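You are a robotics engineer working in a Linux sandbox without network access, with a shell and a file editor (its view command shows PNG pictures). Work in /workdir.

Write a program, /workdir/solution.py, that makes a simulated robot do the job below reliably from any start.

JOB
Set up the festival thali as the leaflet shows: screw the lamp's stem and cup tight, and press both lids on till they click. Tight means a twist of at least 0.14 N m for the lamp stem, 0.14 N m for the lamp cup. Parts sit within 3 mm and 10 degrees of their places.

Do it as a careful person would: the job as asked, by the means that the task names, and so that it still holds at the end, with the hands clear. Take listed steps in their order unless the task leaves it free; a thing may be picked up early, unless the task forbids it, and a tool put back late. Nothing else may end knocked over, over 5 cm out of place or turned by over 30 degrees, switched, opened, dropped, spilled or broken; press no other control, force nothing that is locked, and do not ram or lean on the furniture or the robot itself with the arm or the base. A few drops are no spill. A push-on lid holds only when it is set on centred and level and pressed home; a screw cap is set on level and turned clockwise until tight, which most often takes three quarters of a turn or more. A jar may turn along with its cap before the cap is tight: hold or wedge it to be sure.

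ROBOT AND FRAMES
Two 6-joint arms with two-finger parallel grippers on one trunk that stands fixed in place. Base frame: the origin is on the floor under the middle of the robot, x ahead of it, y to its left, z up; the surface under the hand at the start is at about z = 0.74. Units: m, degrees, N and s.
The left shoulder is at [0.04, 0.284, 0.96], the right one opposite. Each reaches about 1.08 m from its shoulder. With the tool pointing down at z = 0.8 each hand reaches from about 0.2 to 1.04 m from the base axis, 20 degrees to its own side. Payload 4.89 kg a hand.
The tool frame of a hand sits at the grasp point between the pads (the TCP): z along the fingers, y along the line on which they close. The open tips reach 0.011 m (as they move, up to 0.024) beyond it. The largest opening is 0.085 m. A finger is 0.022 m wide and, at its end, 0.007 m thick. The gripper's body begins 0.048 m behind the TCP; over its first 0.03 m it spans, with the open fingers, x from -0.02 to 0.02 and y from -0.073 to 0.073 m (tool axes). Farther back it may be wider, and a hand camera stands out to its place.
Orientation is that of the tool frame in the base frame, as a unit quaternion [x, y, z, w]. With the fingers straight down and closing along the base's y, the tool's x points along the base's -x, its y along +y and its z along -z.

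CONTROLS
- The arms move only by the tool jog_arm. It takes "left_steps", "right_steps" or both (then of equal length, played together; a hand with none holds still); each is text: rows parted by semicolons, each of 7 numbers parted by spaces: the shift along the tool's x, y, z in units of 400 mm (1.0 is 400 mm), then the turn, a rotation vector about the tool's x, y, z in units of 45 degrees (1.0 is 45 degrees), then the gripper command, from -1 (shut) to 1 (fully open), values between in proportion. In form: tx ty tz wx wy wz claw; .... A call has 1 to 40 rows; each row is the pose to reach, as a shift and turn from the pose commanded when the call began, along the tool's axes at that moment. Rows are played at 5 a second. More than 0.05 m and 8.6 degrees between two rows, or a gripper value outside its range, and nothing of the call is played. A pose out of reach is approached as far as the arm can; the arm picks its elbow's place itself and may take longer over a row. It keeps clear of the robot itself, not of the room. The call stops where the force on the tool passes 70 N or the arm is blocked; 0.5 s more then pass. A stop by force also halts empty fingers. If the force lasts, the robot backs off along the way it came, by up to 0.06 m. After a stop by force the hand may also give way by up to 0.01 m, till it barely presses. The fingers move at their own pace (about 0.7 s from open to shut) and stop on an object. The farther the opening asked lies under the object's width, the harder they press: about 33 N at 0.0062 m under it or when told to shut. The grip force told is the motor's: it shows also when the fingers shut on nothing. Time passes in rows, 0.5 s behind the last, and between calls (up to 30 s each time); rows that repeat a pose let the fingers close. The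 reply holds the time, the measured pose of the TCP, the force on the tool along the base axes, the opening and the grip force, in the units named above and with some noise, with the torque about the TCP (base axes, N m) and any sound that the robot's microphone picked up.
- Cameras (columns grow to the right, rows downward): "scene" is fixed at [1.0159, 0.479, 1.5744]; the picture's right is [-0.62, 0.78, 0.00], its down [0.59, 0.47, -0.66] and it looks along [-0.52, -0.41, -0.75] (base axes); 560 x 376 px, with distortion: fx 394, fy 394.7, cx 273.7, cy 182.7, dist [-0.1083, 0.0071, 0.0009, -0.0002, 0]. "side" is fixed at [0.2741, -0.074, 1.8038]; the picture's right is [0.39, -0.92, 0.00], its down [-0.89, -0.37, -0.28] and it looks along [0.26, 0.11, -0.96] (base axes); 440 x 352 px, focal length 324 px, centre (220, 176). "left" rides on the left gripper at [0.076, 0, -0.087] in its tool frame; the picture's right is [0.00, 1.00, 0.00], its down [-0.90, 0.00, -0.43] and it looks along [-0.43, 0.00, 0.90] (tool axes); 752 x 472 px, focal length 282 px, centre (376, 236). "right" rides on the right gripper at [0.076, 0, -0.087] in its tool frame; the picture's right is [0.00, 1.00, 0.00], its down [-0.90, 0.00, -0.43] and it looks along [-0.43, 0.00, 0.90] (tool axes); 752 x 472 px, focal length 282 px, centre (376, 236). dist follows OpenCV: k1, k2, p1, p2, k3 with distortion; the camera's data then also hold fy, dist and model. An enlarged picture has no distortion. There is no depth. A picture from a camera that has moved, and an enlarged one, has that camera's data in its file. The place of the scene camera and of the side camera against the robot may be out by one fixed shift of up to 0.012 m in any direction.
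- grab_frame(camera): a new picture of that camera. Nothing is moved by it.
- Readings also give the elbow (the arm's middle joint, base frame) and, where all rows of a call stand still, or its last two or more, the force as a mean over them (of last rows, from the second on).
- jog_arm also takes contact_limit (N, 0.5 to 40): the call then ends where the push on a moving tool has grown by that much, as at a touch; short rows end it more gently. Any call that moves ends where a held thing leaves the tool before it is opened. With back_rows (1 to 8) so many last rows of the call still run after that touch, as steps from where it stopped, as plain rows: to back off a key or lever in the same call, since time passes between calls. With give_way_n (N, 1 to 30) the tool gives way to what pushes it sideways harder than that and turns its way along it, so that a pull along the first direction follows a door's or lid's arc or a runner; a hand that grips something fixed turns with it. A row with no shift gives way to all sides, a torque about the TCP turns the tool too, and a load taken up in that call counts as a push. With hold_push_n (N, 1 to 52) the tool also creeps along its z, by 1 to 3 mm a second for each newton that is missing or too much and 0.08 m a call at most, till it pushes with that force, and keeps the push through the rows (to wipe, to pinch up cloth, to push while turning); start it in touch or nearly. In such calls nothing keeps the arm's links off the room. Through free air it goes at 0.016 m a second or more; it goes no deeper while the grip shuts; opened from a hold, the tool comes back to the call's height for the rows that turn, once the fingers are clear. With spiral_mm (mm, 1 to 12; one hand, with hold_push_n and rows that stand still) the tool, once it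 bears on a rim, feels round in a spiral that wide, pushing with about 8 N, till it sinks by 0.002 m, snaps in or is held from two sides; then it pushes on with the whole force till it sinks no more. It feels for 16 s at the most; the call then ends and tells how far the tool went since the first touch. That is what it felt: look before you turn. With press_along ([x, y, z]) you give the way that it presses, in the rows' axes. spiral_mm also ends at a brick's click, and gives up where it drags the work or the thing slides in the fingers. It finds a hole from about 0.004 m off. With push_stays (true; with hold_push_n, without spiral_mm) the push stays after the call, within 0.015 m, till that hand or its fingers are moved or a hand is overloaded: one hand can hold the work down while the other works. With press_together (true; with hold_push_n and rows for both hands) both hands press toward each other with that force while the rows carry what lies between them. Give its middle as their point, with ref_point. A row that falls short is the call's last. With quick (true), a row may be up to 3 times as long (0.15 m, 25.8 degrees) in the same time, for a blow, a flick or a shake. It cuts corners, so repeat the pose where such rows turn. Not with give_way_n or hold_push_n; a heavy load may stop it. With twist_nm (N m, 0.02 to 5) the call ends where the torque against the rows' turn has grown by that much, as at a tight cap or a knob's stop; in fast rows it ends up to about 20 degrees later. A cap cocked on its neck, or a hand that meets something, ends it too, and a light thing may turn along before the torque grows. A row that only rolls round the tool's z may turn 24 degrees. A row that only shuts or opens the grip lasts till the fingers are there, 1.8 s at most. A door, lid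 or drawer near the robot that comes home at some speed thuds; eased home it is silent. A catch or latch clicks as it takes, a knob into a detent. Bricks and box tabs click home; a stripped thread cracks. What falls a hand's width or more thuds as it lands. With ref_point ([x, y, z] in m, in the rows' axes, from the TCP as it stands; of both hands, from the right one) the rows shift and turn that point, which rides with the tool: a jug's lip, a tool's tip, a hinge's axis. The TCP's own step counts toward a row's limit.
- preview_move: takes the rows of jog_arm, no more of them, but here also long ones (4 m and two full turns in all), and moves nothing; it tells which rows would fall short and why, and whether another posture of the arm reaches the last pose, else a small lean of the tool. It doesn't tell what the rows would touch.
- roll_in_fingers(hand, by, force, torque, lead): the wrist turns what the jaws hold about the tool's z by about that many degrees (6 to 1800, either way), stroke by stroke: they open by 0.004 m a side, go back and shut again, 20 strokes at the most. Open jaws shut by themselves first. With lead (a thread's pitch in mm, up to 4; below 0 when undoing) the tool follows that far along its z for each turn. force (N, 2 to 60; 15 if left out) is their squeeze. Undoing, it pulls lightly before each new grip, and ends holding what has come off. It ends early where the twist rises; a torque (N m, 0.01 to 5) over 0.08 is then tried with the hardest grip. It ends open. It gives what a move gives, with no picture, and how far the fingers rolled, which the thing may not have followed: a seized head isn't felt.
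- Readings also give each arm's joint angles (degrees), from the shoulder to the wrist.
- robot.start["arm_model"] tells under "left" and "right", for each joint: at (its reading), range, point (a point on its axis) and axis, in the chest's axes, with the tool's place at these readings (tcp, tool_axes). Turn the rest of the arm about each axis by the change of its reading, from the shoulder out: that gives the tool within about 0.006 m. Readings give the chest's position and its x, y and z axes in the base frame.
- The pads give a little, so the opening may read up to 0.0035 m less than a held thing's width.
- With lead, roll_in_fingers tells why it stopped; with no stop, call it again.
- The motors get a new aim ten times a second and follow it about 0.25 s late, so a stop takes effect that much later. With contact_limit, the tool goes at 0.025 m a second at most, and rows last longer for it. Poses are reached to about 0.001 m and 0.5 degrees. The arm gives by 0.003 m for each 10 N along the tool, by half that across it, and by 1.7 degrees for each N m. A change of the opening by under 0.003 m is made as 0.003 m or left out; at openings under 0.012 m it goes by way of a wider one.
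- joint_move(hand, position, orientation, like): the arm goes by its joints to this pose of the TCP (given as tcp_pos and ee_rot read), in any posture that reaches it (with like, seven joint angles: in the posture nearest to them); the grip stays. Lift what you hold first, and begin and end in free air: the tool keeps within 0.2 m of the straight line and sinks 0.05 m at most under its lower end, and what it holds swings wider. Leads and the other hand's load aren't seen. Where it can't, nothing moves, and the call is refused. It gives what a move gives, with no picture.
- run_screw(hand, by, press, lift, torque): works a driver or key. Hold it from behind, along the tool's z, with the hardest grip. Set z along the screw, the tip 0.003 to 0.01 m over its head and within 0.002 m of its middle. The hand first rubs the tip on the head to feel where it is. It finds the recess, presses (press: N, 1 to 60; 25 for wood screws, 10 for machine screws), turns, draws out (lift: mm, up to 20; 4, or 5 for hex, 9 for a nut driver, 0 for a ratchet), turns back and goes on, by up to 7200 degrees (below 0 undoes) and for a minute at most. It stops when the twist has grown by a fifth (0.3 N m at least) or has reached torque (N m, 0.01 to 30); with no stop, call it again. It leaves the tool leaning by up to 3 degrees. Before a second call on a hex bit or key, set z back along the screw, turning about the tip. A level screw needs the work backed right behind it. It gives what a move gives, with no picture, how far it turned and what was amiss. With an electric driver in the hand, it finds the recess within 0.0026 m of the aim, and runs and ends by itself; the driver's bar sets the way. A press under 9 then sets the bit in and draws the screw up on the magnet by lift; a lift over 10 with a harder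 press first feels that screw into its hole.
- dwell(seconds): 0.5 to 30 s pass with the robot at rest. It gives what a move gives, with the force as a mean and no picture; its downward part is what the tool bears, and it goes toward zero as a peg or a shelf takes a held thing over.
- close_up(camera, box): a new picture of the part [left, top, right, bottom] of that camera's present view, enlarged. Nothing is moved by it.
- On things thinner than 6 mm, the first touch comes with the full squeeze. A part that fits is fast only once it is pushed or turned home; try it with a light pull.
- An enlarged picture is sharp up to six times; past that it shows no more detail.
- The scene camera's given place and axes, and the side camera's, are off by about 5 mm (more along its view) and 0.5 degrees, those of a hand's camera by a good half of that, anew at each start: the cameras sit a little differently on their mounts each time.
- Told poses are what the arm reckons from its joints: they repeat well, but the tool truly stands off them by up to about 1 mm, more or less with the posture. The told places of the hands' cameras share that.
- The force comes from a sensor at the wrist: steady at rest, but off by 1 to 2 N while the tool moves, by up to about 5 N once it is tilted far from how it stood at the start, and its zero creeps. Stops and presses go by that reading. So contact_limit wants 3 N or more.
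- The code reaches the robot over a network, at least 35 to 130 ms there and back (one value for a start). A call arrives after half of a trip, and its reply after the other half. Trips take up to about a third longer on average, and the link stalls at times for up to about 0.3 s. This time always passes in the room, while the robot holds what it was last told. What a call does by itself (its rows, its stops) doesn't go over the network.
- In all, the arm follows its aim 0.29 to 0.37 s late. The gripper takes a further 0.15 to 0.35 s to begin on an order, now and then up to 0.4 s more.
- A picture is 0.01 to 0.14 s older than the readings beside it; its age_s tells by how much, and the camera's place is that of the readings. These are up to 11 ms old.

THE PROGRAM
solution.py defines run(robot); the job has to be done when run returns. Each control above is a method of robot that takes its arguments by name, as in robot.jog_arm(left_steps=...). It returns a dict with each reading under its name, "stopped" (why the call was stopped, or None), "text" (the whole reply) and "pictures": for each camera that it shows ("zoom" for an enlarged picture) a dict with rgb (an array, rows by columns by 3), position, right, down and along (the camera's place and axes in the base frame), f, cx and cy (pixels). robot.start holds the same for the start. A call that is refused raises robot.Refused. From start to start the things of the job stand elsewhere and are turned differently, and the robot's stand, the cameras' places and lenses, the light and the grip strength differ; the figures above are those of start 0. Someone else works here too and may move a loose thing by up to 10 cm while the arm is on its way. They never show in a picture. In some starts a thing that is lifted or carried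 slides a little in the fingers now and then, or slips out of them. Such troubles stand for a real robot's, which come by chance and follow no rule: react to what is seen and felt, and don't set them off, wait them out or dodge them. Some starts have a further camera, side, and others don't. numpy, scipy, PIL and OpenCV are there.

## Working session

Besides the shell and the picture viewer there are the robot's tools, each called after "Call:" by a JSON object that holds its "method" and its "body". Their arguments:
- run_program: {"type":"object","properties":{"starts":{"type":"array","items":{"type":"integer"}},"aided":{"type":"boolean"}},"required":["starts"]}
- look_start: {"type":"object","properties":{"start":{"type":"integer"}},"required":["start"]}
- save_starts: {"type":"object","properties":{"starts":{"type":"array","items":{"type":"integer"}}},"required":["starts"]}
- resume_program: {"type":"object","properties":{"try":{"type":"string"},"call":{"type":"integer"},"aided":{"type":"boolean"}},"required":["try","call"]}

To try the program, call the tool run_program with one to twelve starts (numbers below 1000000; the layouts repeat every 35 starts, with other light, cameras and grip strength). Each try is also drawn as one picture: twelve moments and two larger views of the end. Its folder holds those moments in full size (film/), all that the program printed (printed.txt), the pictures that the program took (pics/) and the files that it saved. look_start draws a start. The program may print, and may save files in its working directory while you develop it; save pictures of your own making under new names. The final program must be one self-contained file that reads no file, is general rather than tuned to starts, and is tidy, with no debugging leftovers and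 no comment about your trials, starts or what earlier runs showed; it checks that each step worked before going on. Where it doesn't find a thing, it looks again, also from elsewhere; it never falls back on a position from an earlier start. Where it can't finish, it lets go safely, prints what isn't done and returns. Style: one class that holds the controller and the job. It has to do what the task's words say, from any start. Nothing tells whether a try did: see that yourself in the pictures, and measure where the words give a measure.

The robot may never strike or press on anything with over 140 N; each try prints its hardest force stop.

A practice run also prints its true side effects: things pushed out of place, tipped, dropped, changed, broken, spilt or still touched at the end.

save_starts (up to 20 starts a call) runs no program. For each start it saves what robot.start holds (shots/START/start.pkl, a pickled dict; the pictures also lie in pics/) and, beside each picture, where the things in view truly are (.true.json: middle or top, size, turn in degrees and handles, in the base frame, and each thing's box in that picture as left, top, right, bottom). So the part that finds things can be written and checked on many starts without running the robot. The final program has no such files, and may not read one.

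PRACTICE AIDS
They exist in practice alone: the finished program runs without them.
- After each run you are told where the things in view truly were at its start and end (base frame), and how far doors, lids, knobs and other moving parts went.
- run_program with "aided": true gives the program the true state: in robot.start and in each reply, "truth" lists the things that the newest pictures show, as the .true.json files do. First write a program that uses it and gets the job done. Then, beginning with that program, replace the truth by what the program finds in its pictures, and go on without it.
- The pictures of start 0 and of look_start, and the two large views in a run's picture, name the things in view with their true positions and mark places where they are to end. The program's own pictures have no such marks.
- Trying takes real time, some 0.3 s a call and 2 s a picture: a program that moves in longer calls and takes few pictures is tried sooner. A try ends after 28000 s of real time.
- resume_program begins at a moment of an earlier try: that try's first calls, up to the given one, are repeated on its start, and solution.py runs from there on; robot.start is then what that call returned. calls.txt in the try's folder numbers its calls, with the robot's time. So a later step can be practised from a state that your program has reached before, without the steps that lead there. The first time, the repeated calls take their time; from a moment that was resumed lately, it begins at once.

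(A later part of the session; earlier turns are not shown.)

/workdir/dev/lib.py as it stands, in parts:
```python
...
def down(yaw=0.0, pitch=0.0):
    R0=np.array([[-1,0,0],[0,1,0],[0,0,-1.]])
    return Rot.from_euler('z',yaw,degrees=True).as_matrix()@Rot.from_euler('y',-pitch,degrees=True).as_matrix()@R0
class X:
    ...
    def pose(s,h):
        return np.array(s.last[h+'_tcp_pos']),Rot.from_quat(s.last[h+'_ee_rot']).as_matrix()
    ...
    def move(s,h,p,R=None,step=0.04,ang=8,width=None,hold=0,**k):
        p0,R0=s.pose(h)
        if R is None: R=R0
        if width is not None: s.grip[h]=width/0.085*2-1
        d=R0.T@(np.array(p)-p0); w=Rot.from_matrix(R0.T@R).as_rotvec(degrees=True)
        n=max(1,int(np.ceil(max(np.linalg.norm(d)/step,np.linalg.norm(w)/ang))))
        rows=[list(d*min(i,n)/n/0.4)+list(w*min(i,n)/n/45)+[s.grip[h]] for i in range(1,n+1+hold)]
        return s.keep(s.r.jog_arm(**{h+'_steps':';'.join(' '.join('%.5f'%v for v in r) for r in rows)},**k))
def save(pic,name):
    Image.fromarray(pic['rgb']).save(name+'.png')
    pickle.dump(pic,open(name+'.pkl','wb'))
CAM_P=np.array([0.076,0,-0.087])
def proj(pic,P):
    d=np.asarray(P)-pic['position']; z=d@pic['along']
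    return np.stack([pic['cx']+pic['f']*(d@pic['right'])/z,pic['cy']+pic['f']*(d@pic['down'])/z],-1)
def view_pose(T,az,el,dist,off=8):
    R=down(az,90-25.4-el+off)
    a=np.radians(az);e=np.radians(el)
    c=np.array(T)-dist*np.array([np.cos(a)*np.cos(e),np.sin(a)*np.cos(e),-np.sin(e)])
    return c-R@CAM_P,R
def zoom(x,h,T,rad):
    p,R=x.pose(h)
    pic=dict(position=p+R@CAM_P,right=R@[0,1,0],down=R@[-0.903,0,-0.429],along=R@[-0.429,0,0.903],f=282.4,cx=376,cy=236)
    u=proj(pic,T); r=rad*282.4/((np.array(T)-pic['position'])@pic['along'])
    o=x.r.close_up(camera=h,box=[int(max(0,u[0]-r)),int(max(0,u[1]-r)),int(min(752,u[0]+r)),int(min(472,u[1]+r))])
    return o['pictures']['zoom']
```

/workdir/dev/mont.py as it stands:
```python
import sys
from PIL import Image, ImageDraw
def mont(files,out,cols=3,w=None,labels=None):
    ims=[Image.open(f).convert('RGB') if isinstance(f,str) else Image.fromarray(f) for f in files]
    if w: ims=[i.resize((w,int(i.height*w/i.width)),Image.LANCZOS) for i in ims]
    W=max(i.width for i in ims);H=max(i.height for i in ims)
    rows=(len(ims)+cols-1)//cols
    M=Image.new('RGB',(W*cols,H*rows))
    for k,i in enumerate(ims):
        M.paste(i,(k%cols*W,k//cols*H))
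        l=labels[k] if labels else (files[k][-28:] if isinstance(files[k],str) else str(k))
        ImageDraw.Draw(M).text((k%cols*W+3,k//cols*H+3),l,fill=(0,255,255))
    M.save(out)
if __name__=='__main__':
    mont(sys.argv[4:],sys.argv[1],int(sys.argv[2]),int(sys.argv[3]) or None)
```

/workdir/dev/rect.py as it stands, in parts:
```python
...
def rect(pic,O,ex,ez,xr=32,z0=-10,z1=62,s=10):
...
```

View /tmp/m.png

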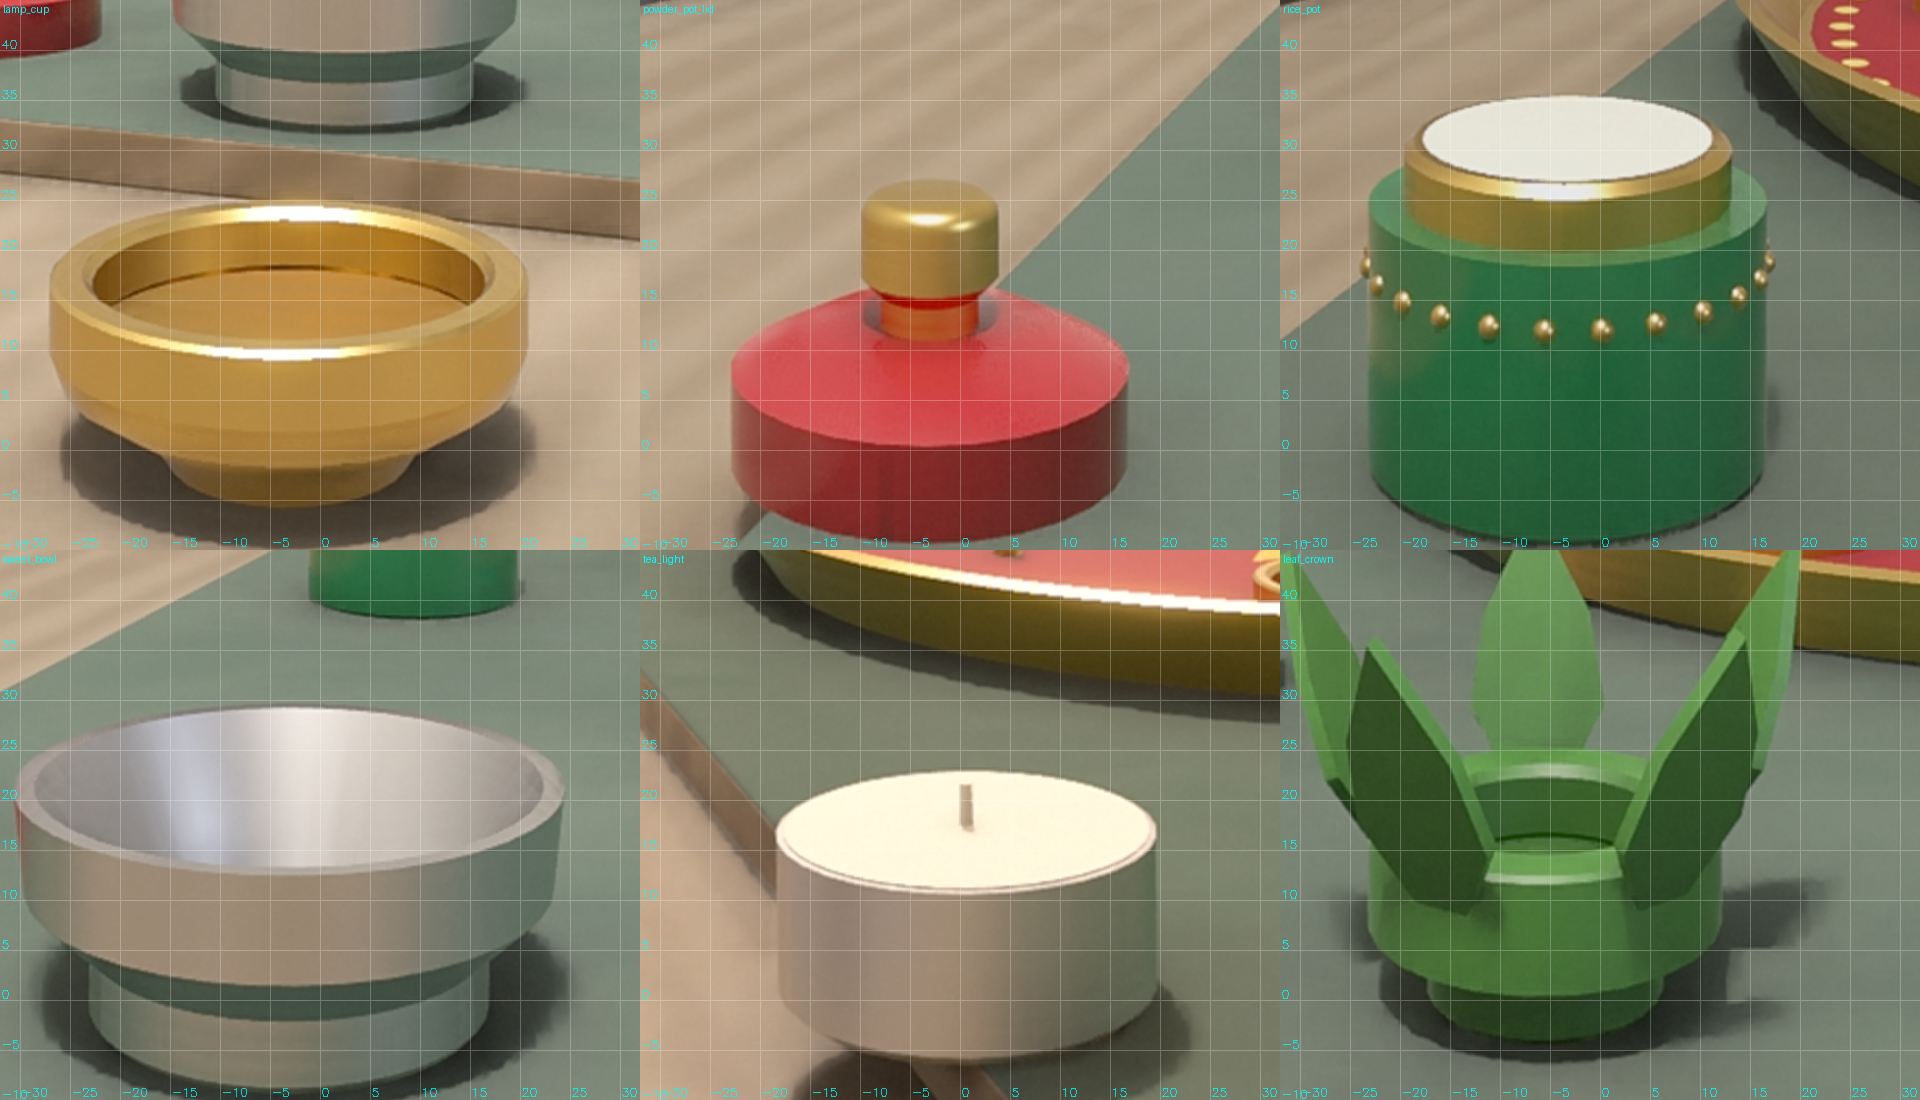

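```bash
cd /workdir; cat dev/lib.py > solution.py; cat >> solution.py <<'E'
def ext(w): return 0.024-(0.0568-np.sqrt(0.05715**2-(w/2-0.0058)**2))
def run(robot):
    x=X(robot)
    T={t['name']:t for t in robot.start['truth']}
    G={'lamp cup':(.048,.008),'powder pot lid':(.0135,.016),'rice pot':(.04,.012),'sweet bowl':(.055,.012),'leaf crown':(.05,.006),
       'tea light':(.038,.004),'copper urn':(.056,.02),'model coconut':(.035,.018),'hand bell':(.015,.058),'laddoo sweet':(.036,.012)}
    def rec(n,h,g,c,rad):
        pic=zoom(x,g,c,rad); pic['held']=x.pose(h); pic['width']=x.last[h+'_gripper_width']; pic['own']=x.pose(g); save(pic,n)
    for h,g,sg in (('left','right',1),('right','left',-1)):
        H=np.array([0.5,0.1+0.05*sg,1.0])
        x.move(g,[0.5,0.1-sg*0.4,1.05],down(0))
        x.move(h,H,down(0))
        p,R=view_pose(H-[0,0,.02],90*sg,0,0.25,off=5); x.move(g,p,R,hold=2)
        if h=='left':
            rec('grip_side',h,g,H+[0,0,0.08],0.13)
            x.move(h,H,down(90),hold=2)
            for w in (.085,.06,.04,.02,0):
                x.move(h,H,down(90),width=w,hold=8); rec('grip_%d'%(w*1000),h,g,H+[0,0,.04],.08)
                o=robot.grab_frame(camera=h); save(o['pictures'][h],'own_%d'%(w*1000)); print(w,x.last['left_gripper_width'])
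        for n,(w,zt) in G.items():
            t=T[n];c=np.array(t['centre'])
            if (c[1]>T['thali plate']['centre'][1])!=(h=='left'): continue
            yaw=-20 if n=='copper urn' else 0
            z=t['foot_top_z'][0]+zt+ext(w)
            x.move(h,[c[0],c[1],0.92],down(yaw),width=min(.085,w+.02))
            x.move(h,[c[0],c[1],z],down(yaw),step=.02,hold=2)
            x.grip[h]=max(-1,(w-(0.003 if n=='laddoo sweet' else .015))/0.085*2-1)
            o=x.move(h,[c[0],c[1],z],down(yaw),hold=8)
            print(n,o[h+'_gripper_width'],o[h+'_finger_force'],o[h+'_wrist_force'],o['stopped'])
            x.move(h,[c[0],c[1],0.92],down(yaw),step=.02)
            o=x.move(h,H,down(0),hold=2)
            print('   ',o[h+'_gripper_width'],o[h+'_finger_force'],o['stopped'])
            dz=z-c[2]; nn=n.replace(' ','_')
            rec(nn+'_side',h,g,H-[0,0,dz],max(.03,t['size'][2]*.65))
            rec(nn+'_own',h,h,H-[0,0,dz],.04)
            Rt=Rot.from_euler('x',-50*sg,degrees=True).as_matrix()@down(0)
            x.move(h,H,Rt,hold=2)
            rec(nn+'_below',h,g,H+Rt[:,2]*dz,max(.035,t['size'][2]*.65))
            x.move(h,[c[0],c[1],0.92],down(yaw))
            x.move(h,[c[0],c[1],z+.001],down(yaw),step=.02,hold=2)
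            x.move(h,[c[0],c[1],z+.001],down(yaw),width=min(.085,w+.02),hold=6)
            x.move(h,[c[0],c[1],0.92],down(yaw))
        x.move(g,[0.5,0.1-sg*0.4,1.05],down(0))
E
```

```text
(no output)
```

Call:
{"method": "run_program", "body": {"starts": [21], "aided": true}}

```text
start 21: the program ran to its end; ended at 281 s after 155 calls; force stops 0; side effects: none; picture: runs/006_start21/film.png
truly, at the start (base frame, m): tea light middle [0.52, -0.074, 0.757], turned 26.0 degrees; powder pot middle [0.673, -0.23, 0.765], turned -67.0 degrees; rice pot middle [0.793, 0.31, 0.765], turned -45.0 degrees; copper urn middle [0.747, -0.264, 0.778], turned 164.0 degrees; leaf crown middle [0.7, 0.376, 0.771], turned 150.0 degrees; model coconut middle [0.825, -0.134, 0.775], turned -99.0 degrees; hand bell middle [0.748, -0.12, 0.787], turned -133.0 degrees; sweet bowl middle [0.75, 0.492, 0.76], turned 58.0 degrees; laddoo sweet middle [0.584, -0.349, 0.758], turned -6.0 degrees; lamp stem middle [0.586, 0.394, 0.764], turned -113.0 degrees; lamp cup middle [0.718, 0.601, 0.75], turned 68.0 degrees; powder pot lid middle [0.825, 0.469, 0.762], turned -96.0 degrees; rice pot lid middle [0.651, -0.144, 0.762], turned -160.0 degrees; thali plate middle [0.685, 0.12, 0.757], turned -90.0 degrees; green project board middle [0.675, 0.12, 0.744], turned -90.0 degrees
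truly, at the end (base frame, m): tea light middle [0.521, -0.074, 0.757], turned 26.0 degrees; powder pot middle [0.673, -0.23, 0.765], turned -67.0 degrees; rice pot middle [0.793, 0.31, 0.765], turned -46.0 degrees; copper urn middle [0.747, -0.265, 0.778], turned 166.0 degrees; leaf crown middle [0.701, 0.38, 0.771], turned 150.0 degrees; model coconut middle [0.825, -0.134, 0.775], turned -99.0 degrees; hand bell middle [0.75, -0.12, 0.787], turned -133.0 degrees; sweet bowl middle [0.699, 0.459, 0.76], turned 48.0 degrees; laddoo sweet middle [0.584, -0.35, 0.758], turned -7.0 degrees; lamp stem middle [0.578, 0.398, 0.764], turned 175.0 degrees; lamp cup middle [0.718, 0.601, 0.75], turned 65.0 degrees; powder pot lid middle [0.826, 0.468, 0.762], turned -96.0 degrees; rice pot lid middle [0.651, -0.144, 0.762], turned -160.0 degrees
0.085 0.0852
0.06 0.0604
0.04 0.0404
0.02 0.0204
0 0.0
lamp cup 0.0475 43.6 [0.9, 0.2, 0.9] None
    0.0475 43.6 None
powder pot lid 0.0139 43.7 [-0.4, -0.3, 0.4] None
    0.0139 43.8 None
rice pot 0.04 44.2 [0.3, -0.1, -0.4] None
    0.04 43.3 None
sweet bowl 0.0404 0.1 [0.1, 0.1, -0.1] None
    0.0404 0.1 None
leaf crown 0.0512 40.4 [0.2, 0.5, -0.2] None
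    0.0512 40.6 None
tea light 0.0367 43.9 [-0.6, 0.5, 1.5] None
    0.0367 43.9 None
copper urn 0.0556 44.0 [0.1, 0.5, 2.6] None
    0.0556 43.6 None
model coconut 0.034 43.8 [0.2, 0.2, 0.8] None
    0.034 44.1 None
hand bell 0.0144 43.3 [-0.2, -0.2, 1.2] None
    0.0144 43.8 None
laddoo sweet 0.0352 5.3 [-0.4, 0.3, 0.6] None
    0.0352 5.5 None
```

```bash
cd /workdir/runs/006_start21; python3 ../../dev/mont.py /tmp/m.png 5 380 $(ls *_side.png | grep -v grip) $(ls *_below.png) $(ls *_own.png); python3 ../../dev/mont.py /tmp/n.png 3 640 grip_side.png grip_85.png grip_40.png grip_0.png own_40.png own_0.png
```

```text
(no output)
```

View /tmp/m.png

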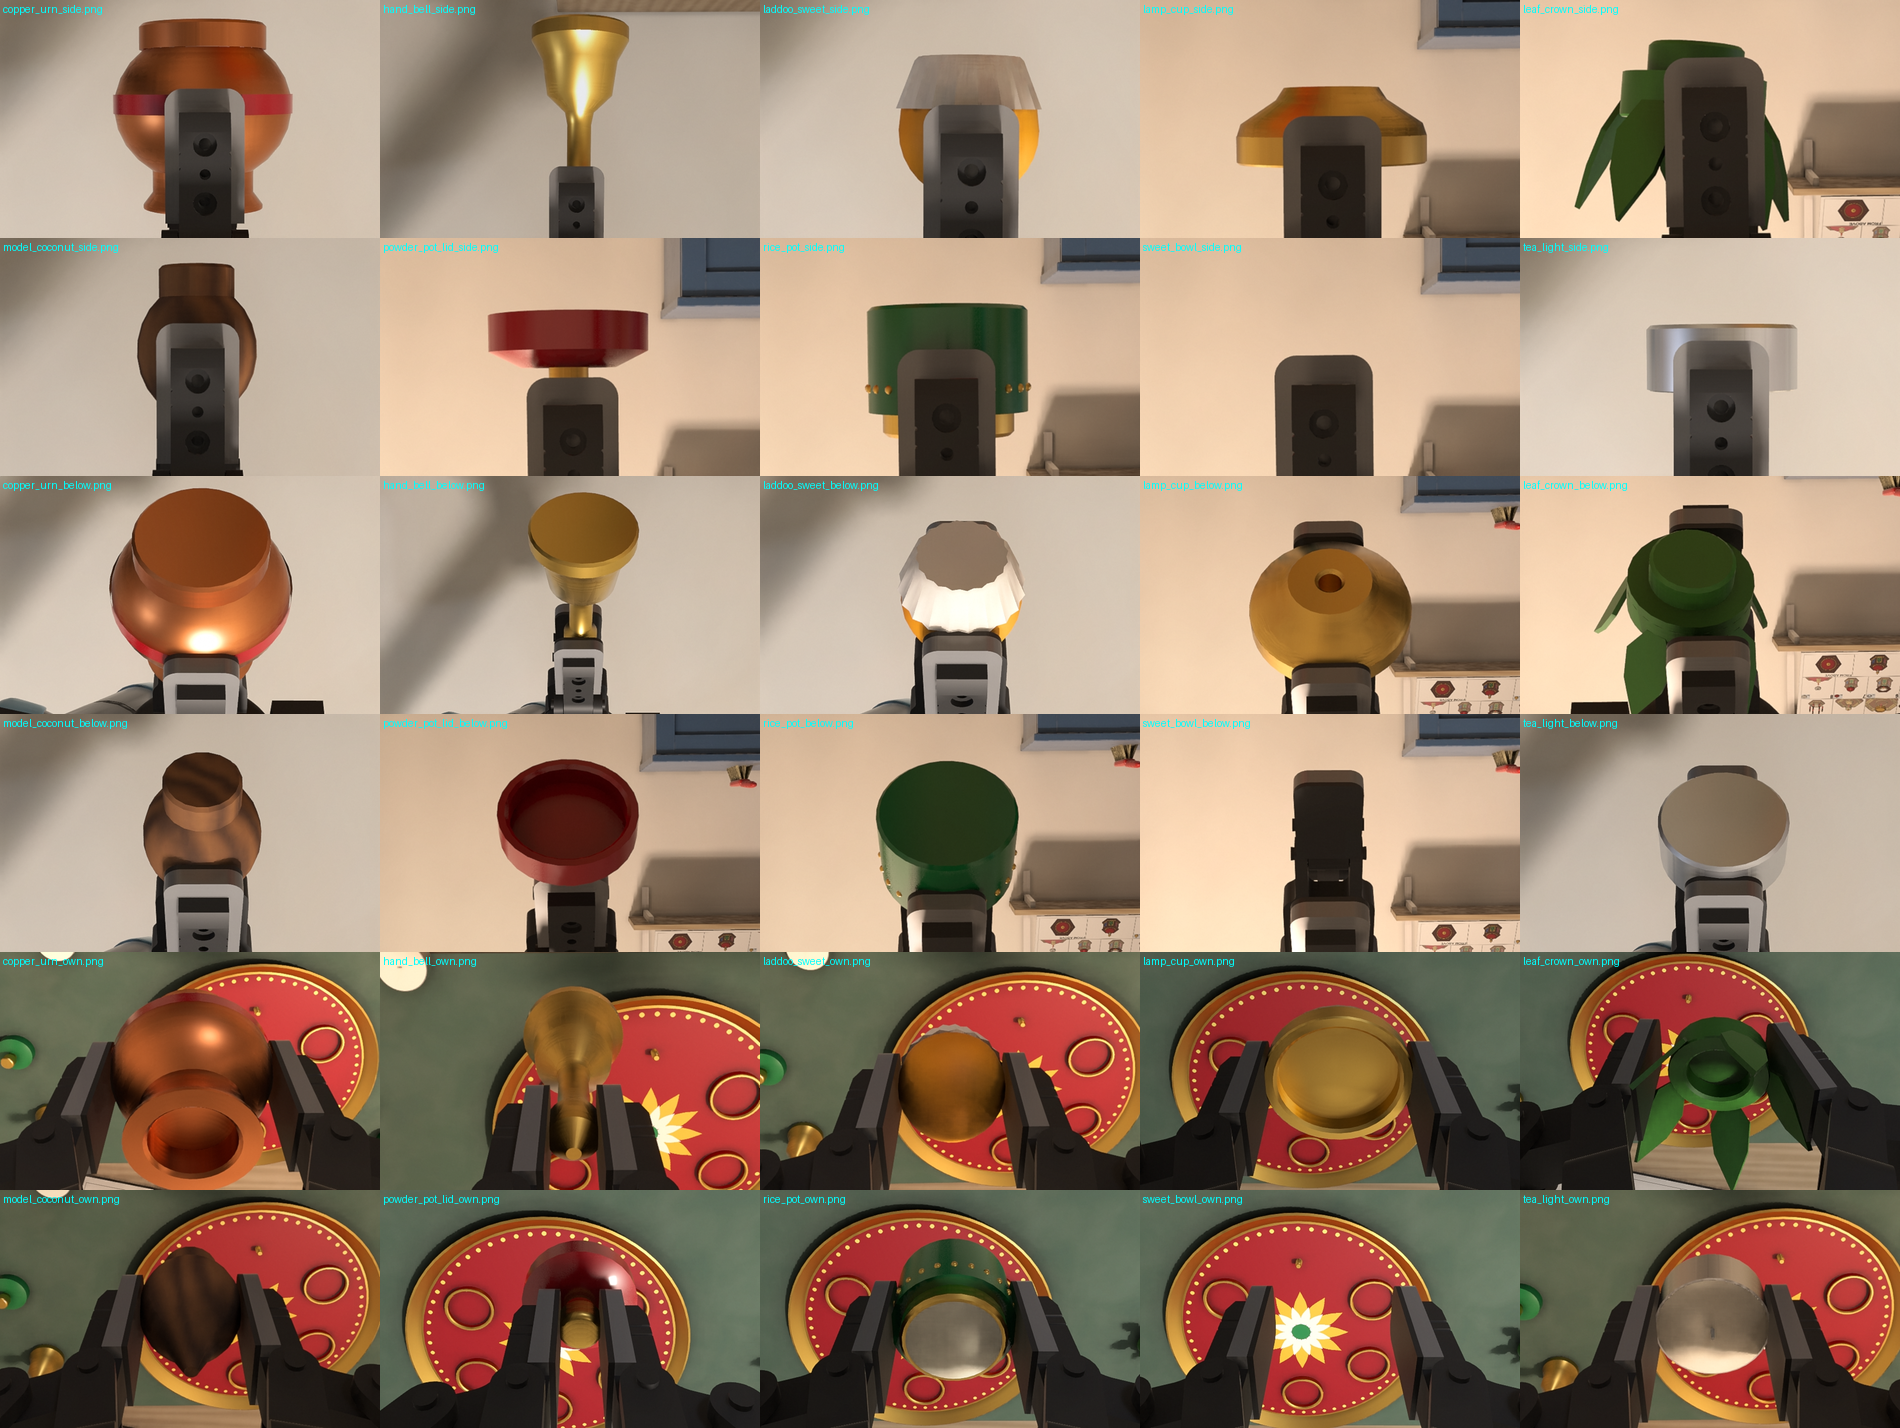

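View /tmp/n.png

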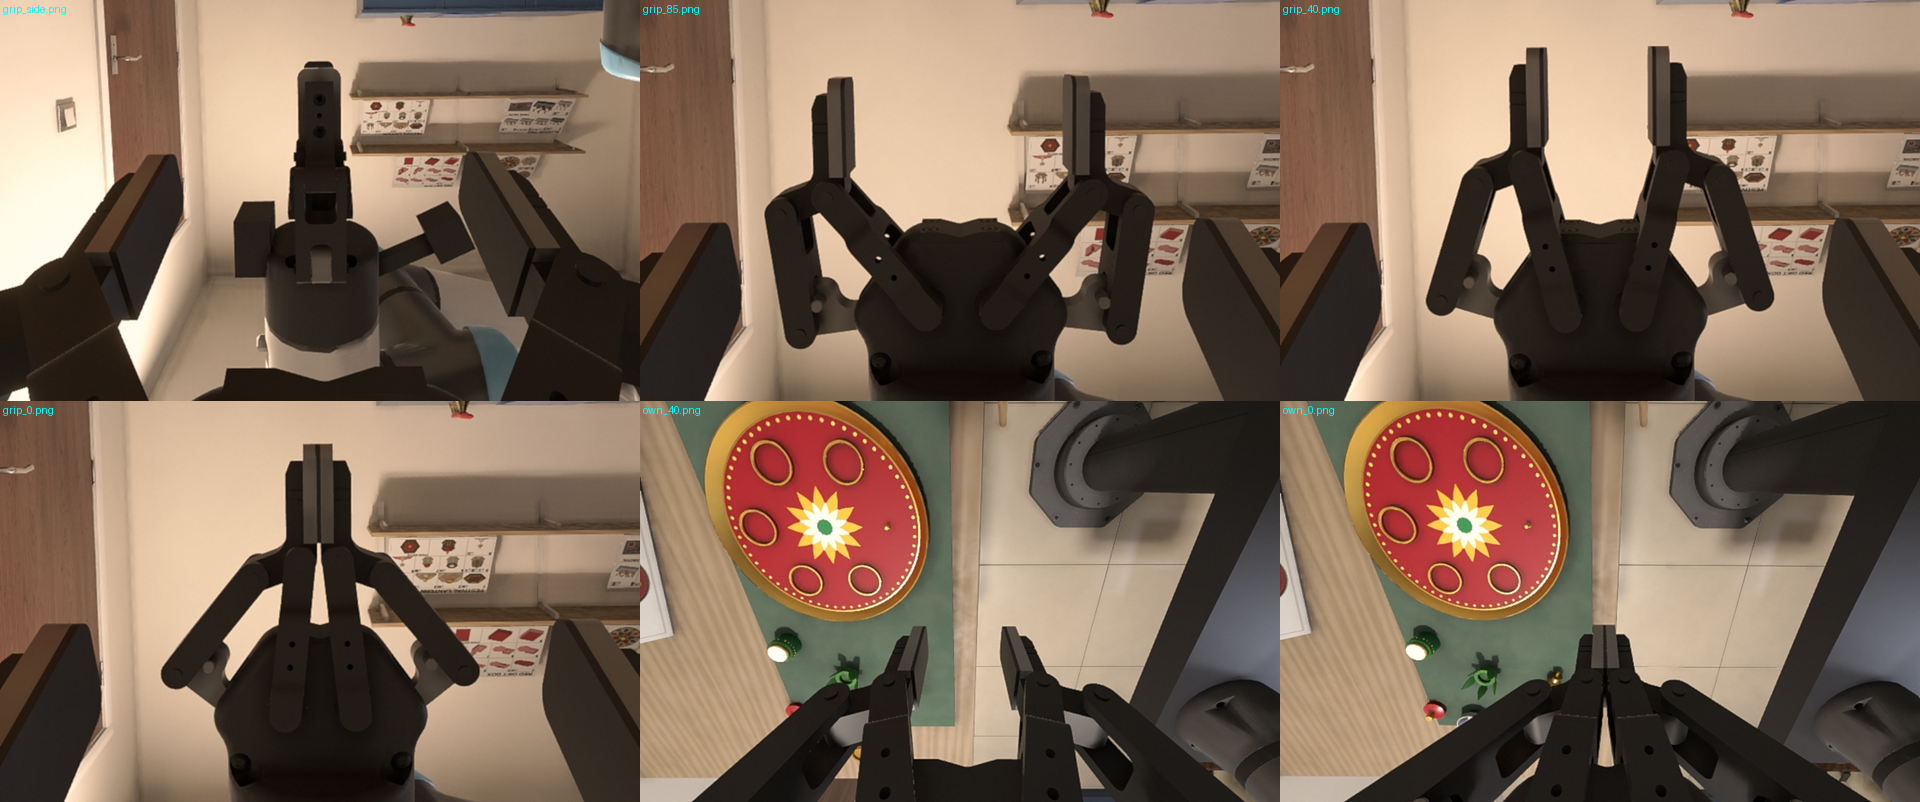

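```bash
cd /workdir/; cat > dev/rect2.py <<'E'
import sys,pickle,numpy as np,cv2
sys.path.insert(0,'/workdir/dev')
from lib import proj
from mont import mont
from rect import rect
d='/workdir/runs/006_start21/'
def ext(w): return 0.024-(0.0568-np.sqrt(0.05715**2-(w/2-0.0058)**2))
G={'copper urn':(.056,.02),'model coconut':(.035,.018),'hand bell':(.015,.058),'laddoo sweet':(.036,.012),'lamp cup':(.048,.008),'powder pot lid':(.0135,.016)}
out=[]
for n,(w,zt) in G.items():
    pic=pickle.load(open(d+n.replace(' ','_')+'_side.pkl','rb'))
    p,R=pic['held']; O=p-[0,0,zt+ext(w)]
    v=O-pic['position']; ex=np.cross(v,[0,0,1]); ex/=np.linalg.norm(ex)
    out.append(rect(pic,O,ex,np.array([0,0,1.]),z0=-5,z1=65 if len(out)<3 else 35))
a=np.hstack(out[:3]);b=np.hstack(out[3:])
cv2.imwrite('/tmp/m.png',np.vstack([a,b])[...,::-1])
out=[]
for n in ('grip_side','grip_85','grip_40','grip_0'):
    pic=pickle.load(open(d+n+'.pkl','rb')); p,R=pic['held']
    xs=np.arange(-110,110,.45); zs=np.arange(190,-30,-.45)
    ex=R[:,0] if n=='grip_side' else R[:,1]
    P=p+xs[None,:,None]*ex*1e-3-zs[:,None,None]*R[:,2]*1e-3
    if n!='grip_side': P=P+[0,-0.011,0]
    uv=proj(pic,P).astype(np.float32)
    im=cv2.remap(pic['rgb'],uv[...,0]-.5,uv[...,1]-.5,cv2.INTER_CUBIC); im=(255*(im/255.)**0.6).astype(np.uint8); g=im.copy()
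    for x in range(-100,110,20): cv2.line(g,(int((x+110)/.45),0),(int((x+110)/.45),999),(255,255,0)); cv2.putText(im,str(x),(int((x+110)/.45),485),0,.35,(0,0,255))
    for z in range(-20,190,20): cv2.line(g,(0,int((190-z)/.45)),(999,int((190-z)/.45)),(255,255,0)); cv2.putText(im,str(-z),(0,int((190-z)/.45)),0,.35,(0,0,255))
    out.append(cv2.addWeighted(im,.7,g,.3,0))
cv2.imwrite('/tmp/n.png',np.hstack(out)[...,::-1])
E
python3 dev/rect2.py
```

```text
(no output)
```

View /tmp/m.png

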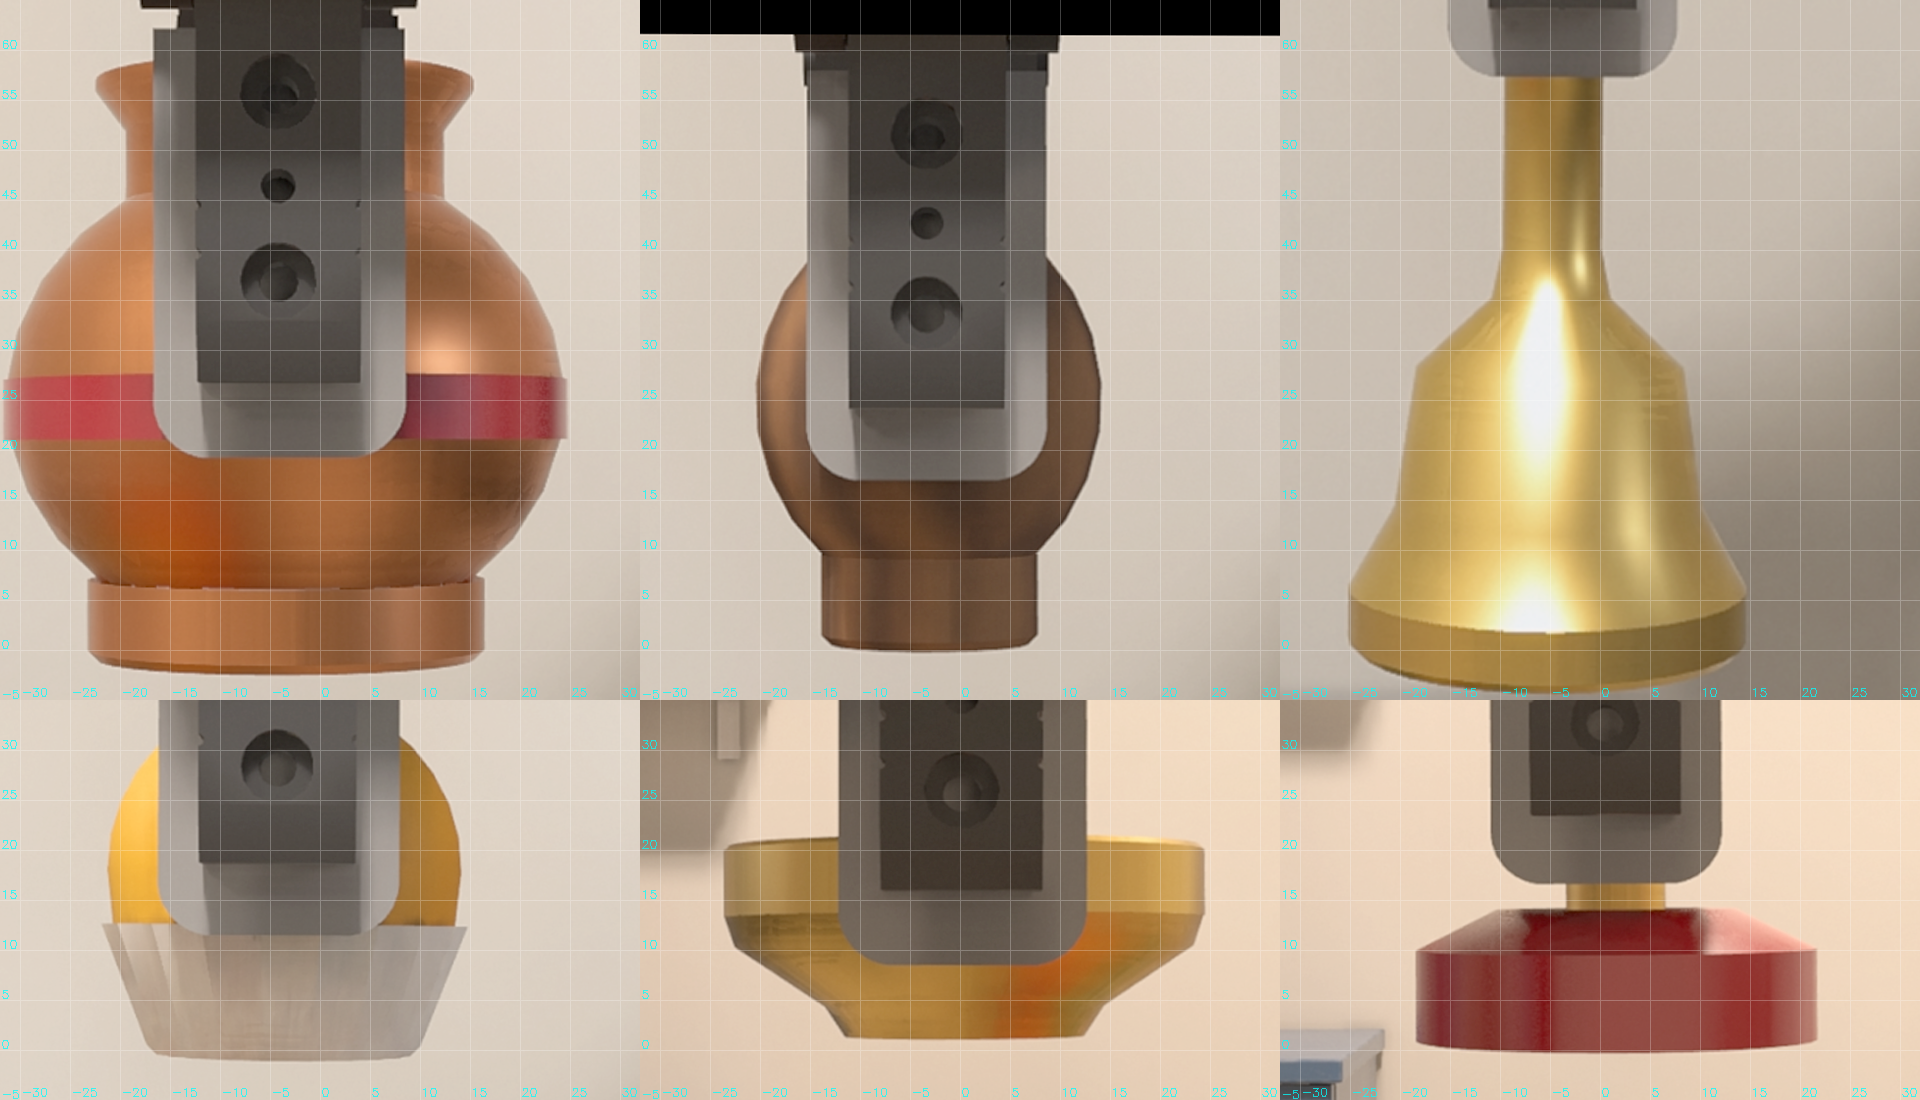

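View /tmp/n.png

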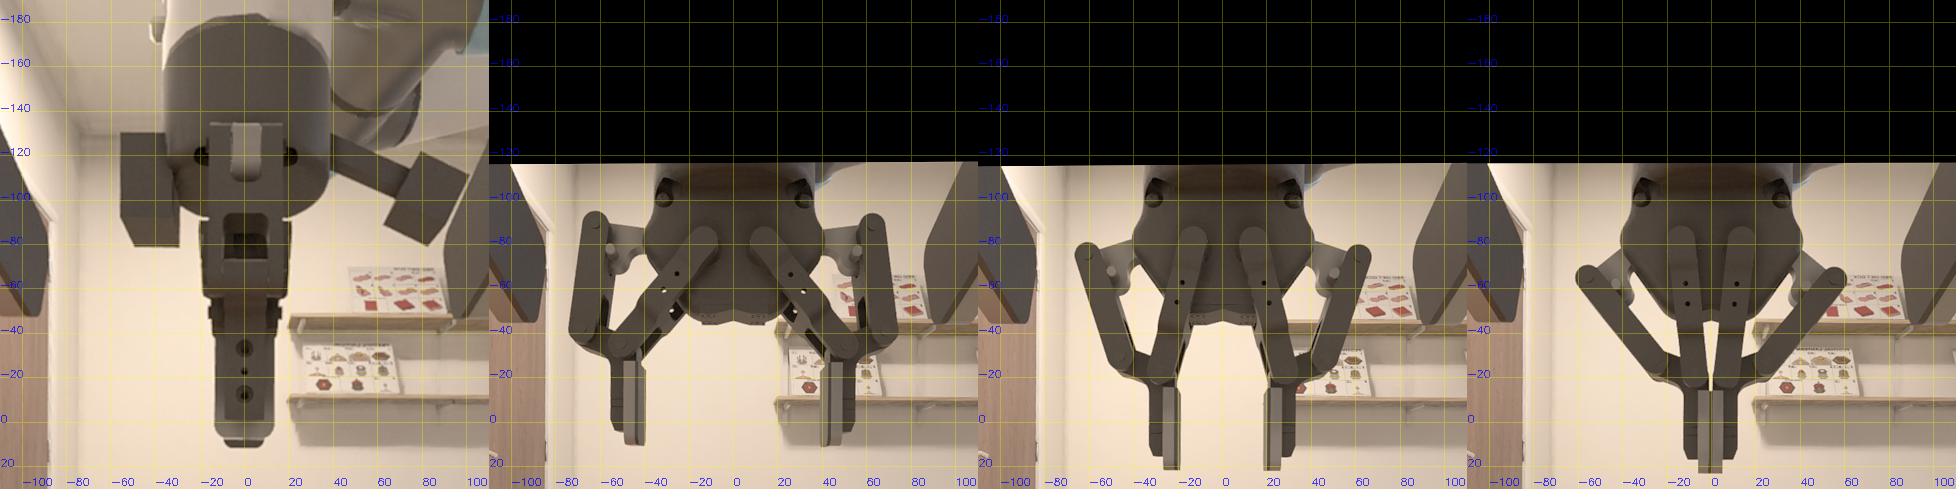

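```bash
cd /workdir
cat dev/lib.py > solution.py; cat >> solution.py <<'E'
def run(robot):
    x=X(robot); D={}
    rng=np.random.default_rng(int(robot.start['left_tcp_pos'][0]*1e4))
    T={t['name']:t for t in robot.start['truth']}
    C=np.array(T['thali plate']['centre'])
    def rec(n,h,o):
        pic=dict(o['pictures'].get('zoom') or o['pictures'][h]); pic['rgb']=cv2.imencode('.png',pic['rgb'])[1]
        pic['own']=x.pose(h); pic['hand']=h; pic['truth']=o.get('truth'); pic['q']=x.last[h+'_joint angles']; D[n]=pic
    def cu(h,c,rad):
        p,R=x.pose(h)
        pic=dict(position=p+R@CAM_P,right=R@[0,1,0],down=R@[-0.903,0,-0.429],along=R@[-0.429,0,0.903],f=282.4,cx=376,cy=236)
        u=proj(pic,c); r=rad*282.4/((np.array(c)-pic['position'])@pic['along'])
        if not(0<u[0]<752 and 0<u[1]<472): return None
        return robot.close_up(camera=h,box=[int(max(0,u[0]-r)),int(max(0,u[1]-r)),int(min(752,u[0]+r)),int(min(472,u[1]+r))])
    x.move('right',[0.42,-0.40,1.08],down(0),step=.048)
    for h,sg in (('left',1),('right',-1)):
        x.move(h,[0.58,0.05,1.14],down(0),step=.048,hold=1); rec(h+'_over',h,robot.grab_frame(camera=h))
        if h=='left':
            rec('leaflet',h,cu(h,C+[0.3,0,0.12],.14))
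        for i,(az,el) in enumerate(((0,88),(70,60),(-70,60))):
            p,R=view_pose(C,az,el,0.30,17); x.move(h,p,R,step=.048,ang=8.4,hold=2); rec(h+'_cal%d'%i,h,cu(h,C,.13))
        mine=[n for n,t in T.items() if t['size'][0]<.1 and (t['centre'][1]>C[1])==(h=='left')]
        x.move(h,[C[0]+0.0,C[1]+sg*.30,1.14],down(0,-3),step=.048,ang=8.4,hold=1); rec(h+'_survey',h,robot.grab_frame(camera=h))
        for n in mine:
            o=cu(h,T[n]['centre'],.055)
            if o: rec('far_'+n,h,o)
        x.move(h,[C[0]-0.05,C[1]+sg*.32,0.92],down(0),step=.048)
        for n in mine:
            c=np.array(T[n]['centre'])
            x.move(h,[c[0],c[1],0.865],down(rng.uniform(-50,50)),step=.048,ang=8.4,hold=1); rec('near_'+n,h,cu(h,c,.052))
        x.move(h,[0.42,sg*0.45,1.08],down(0),step=.048)
    D['truth']=T; D['arm_model']=robot.start['arm_model']
    pickle.dump(D,open('data.pkl','wb'))
E
```

```text
(no output)
```

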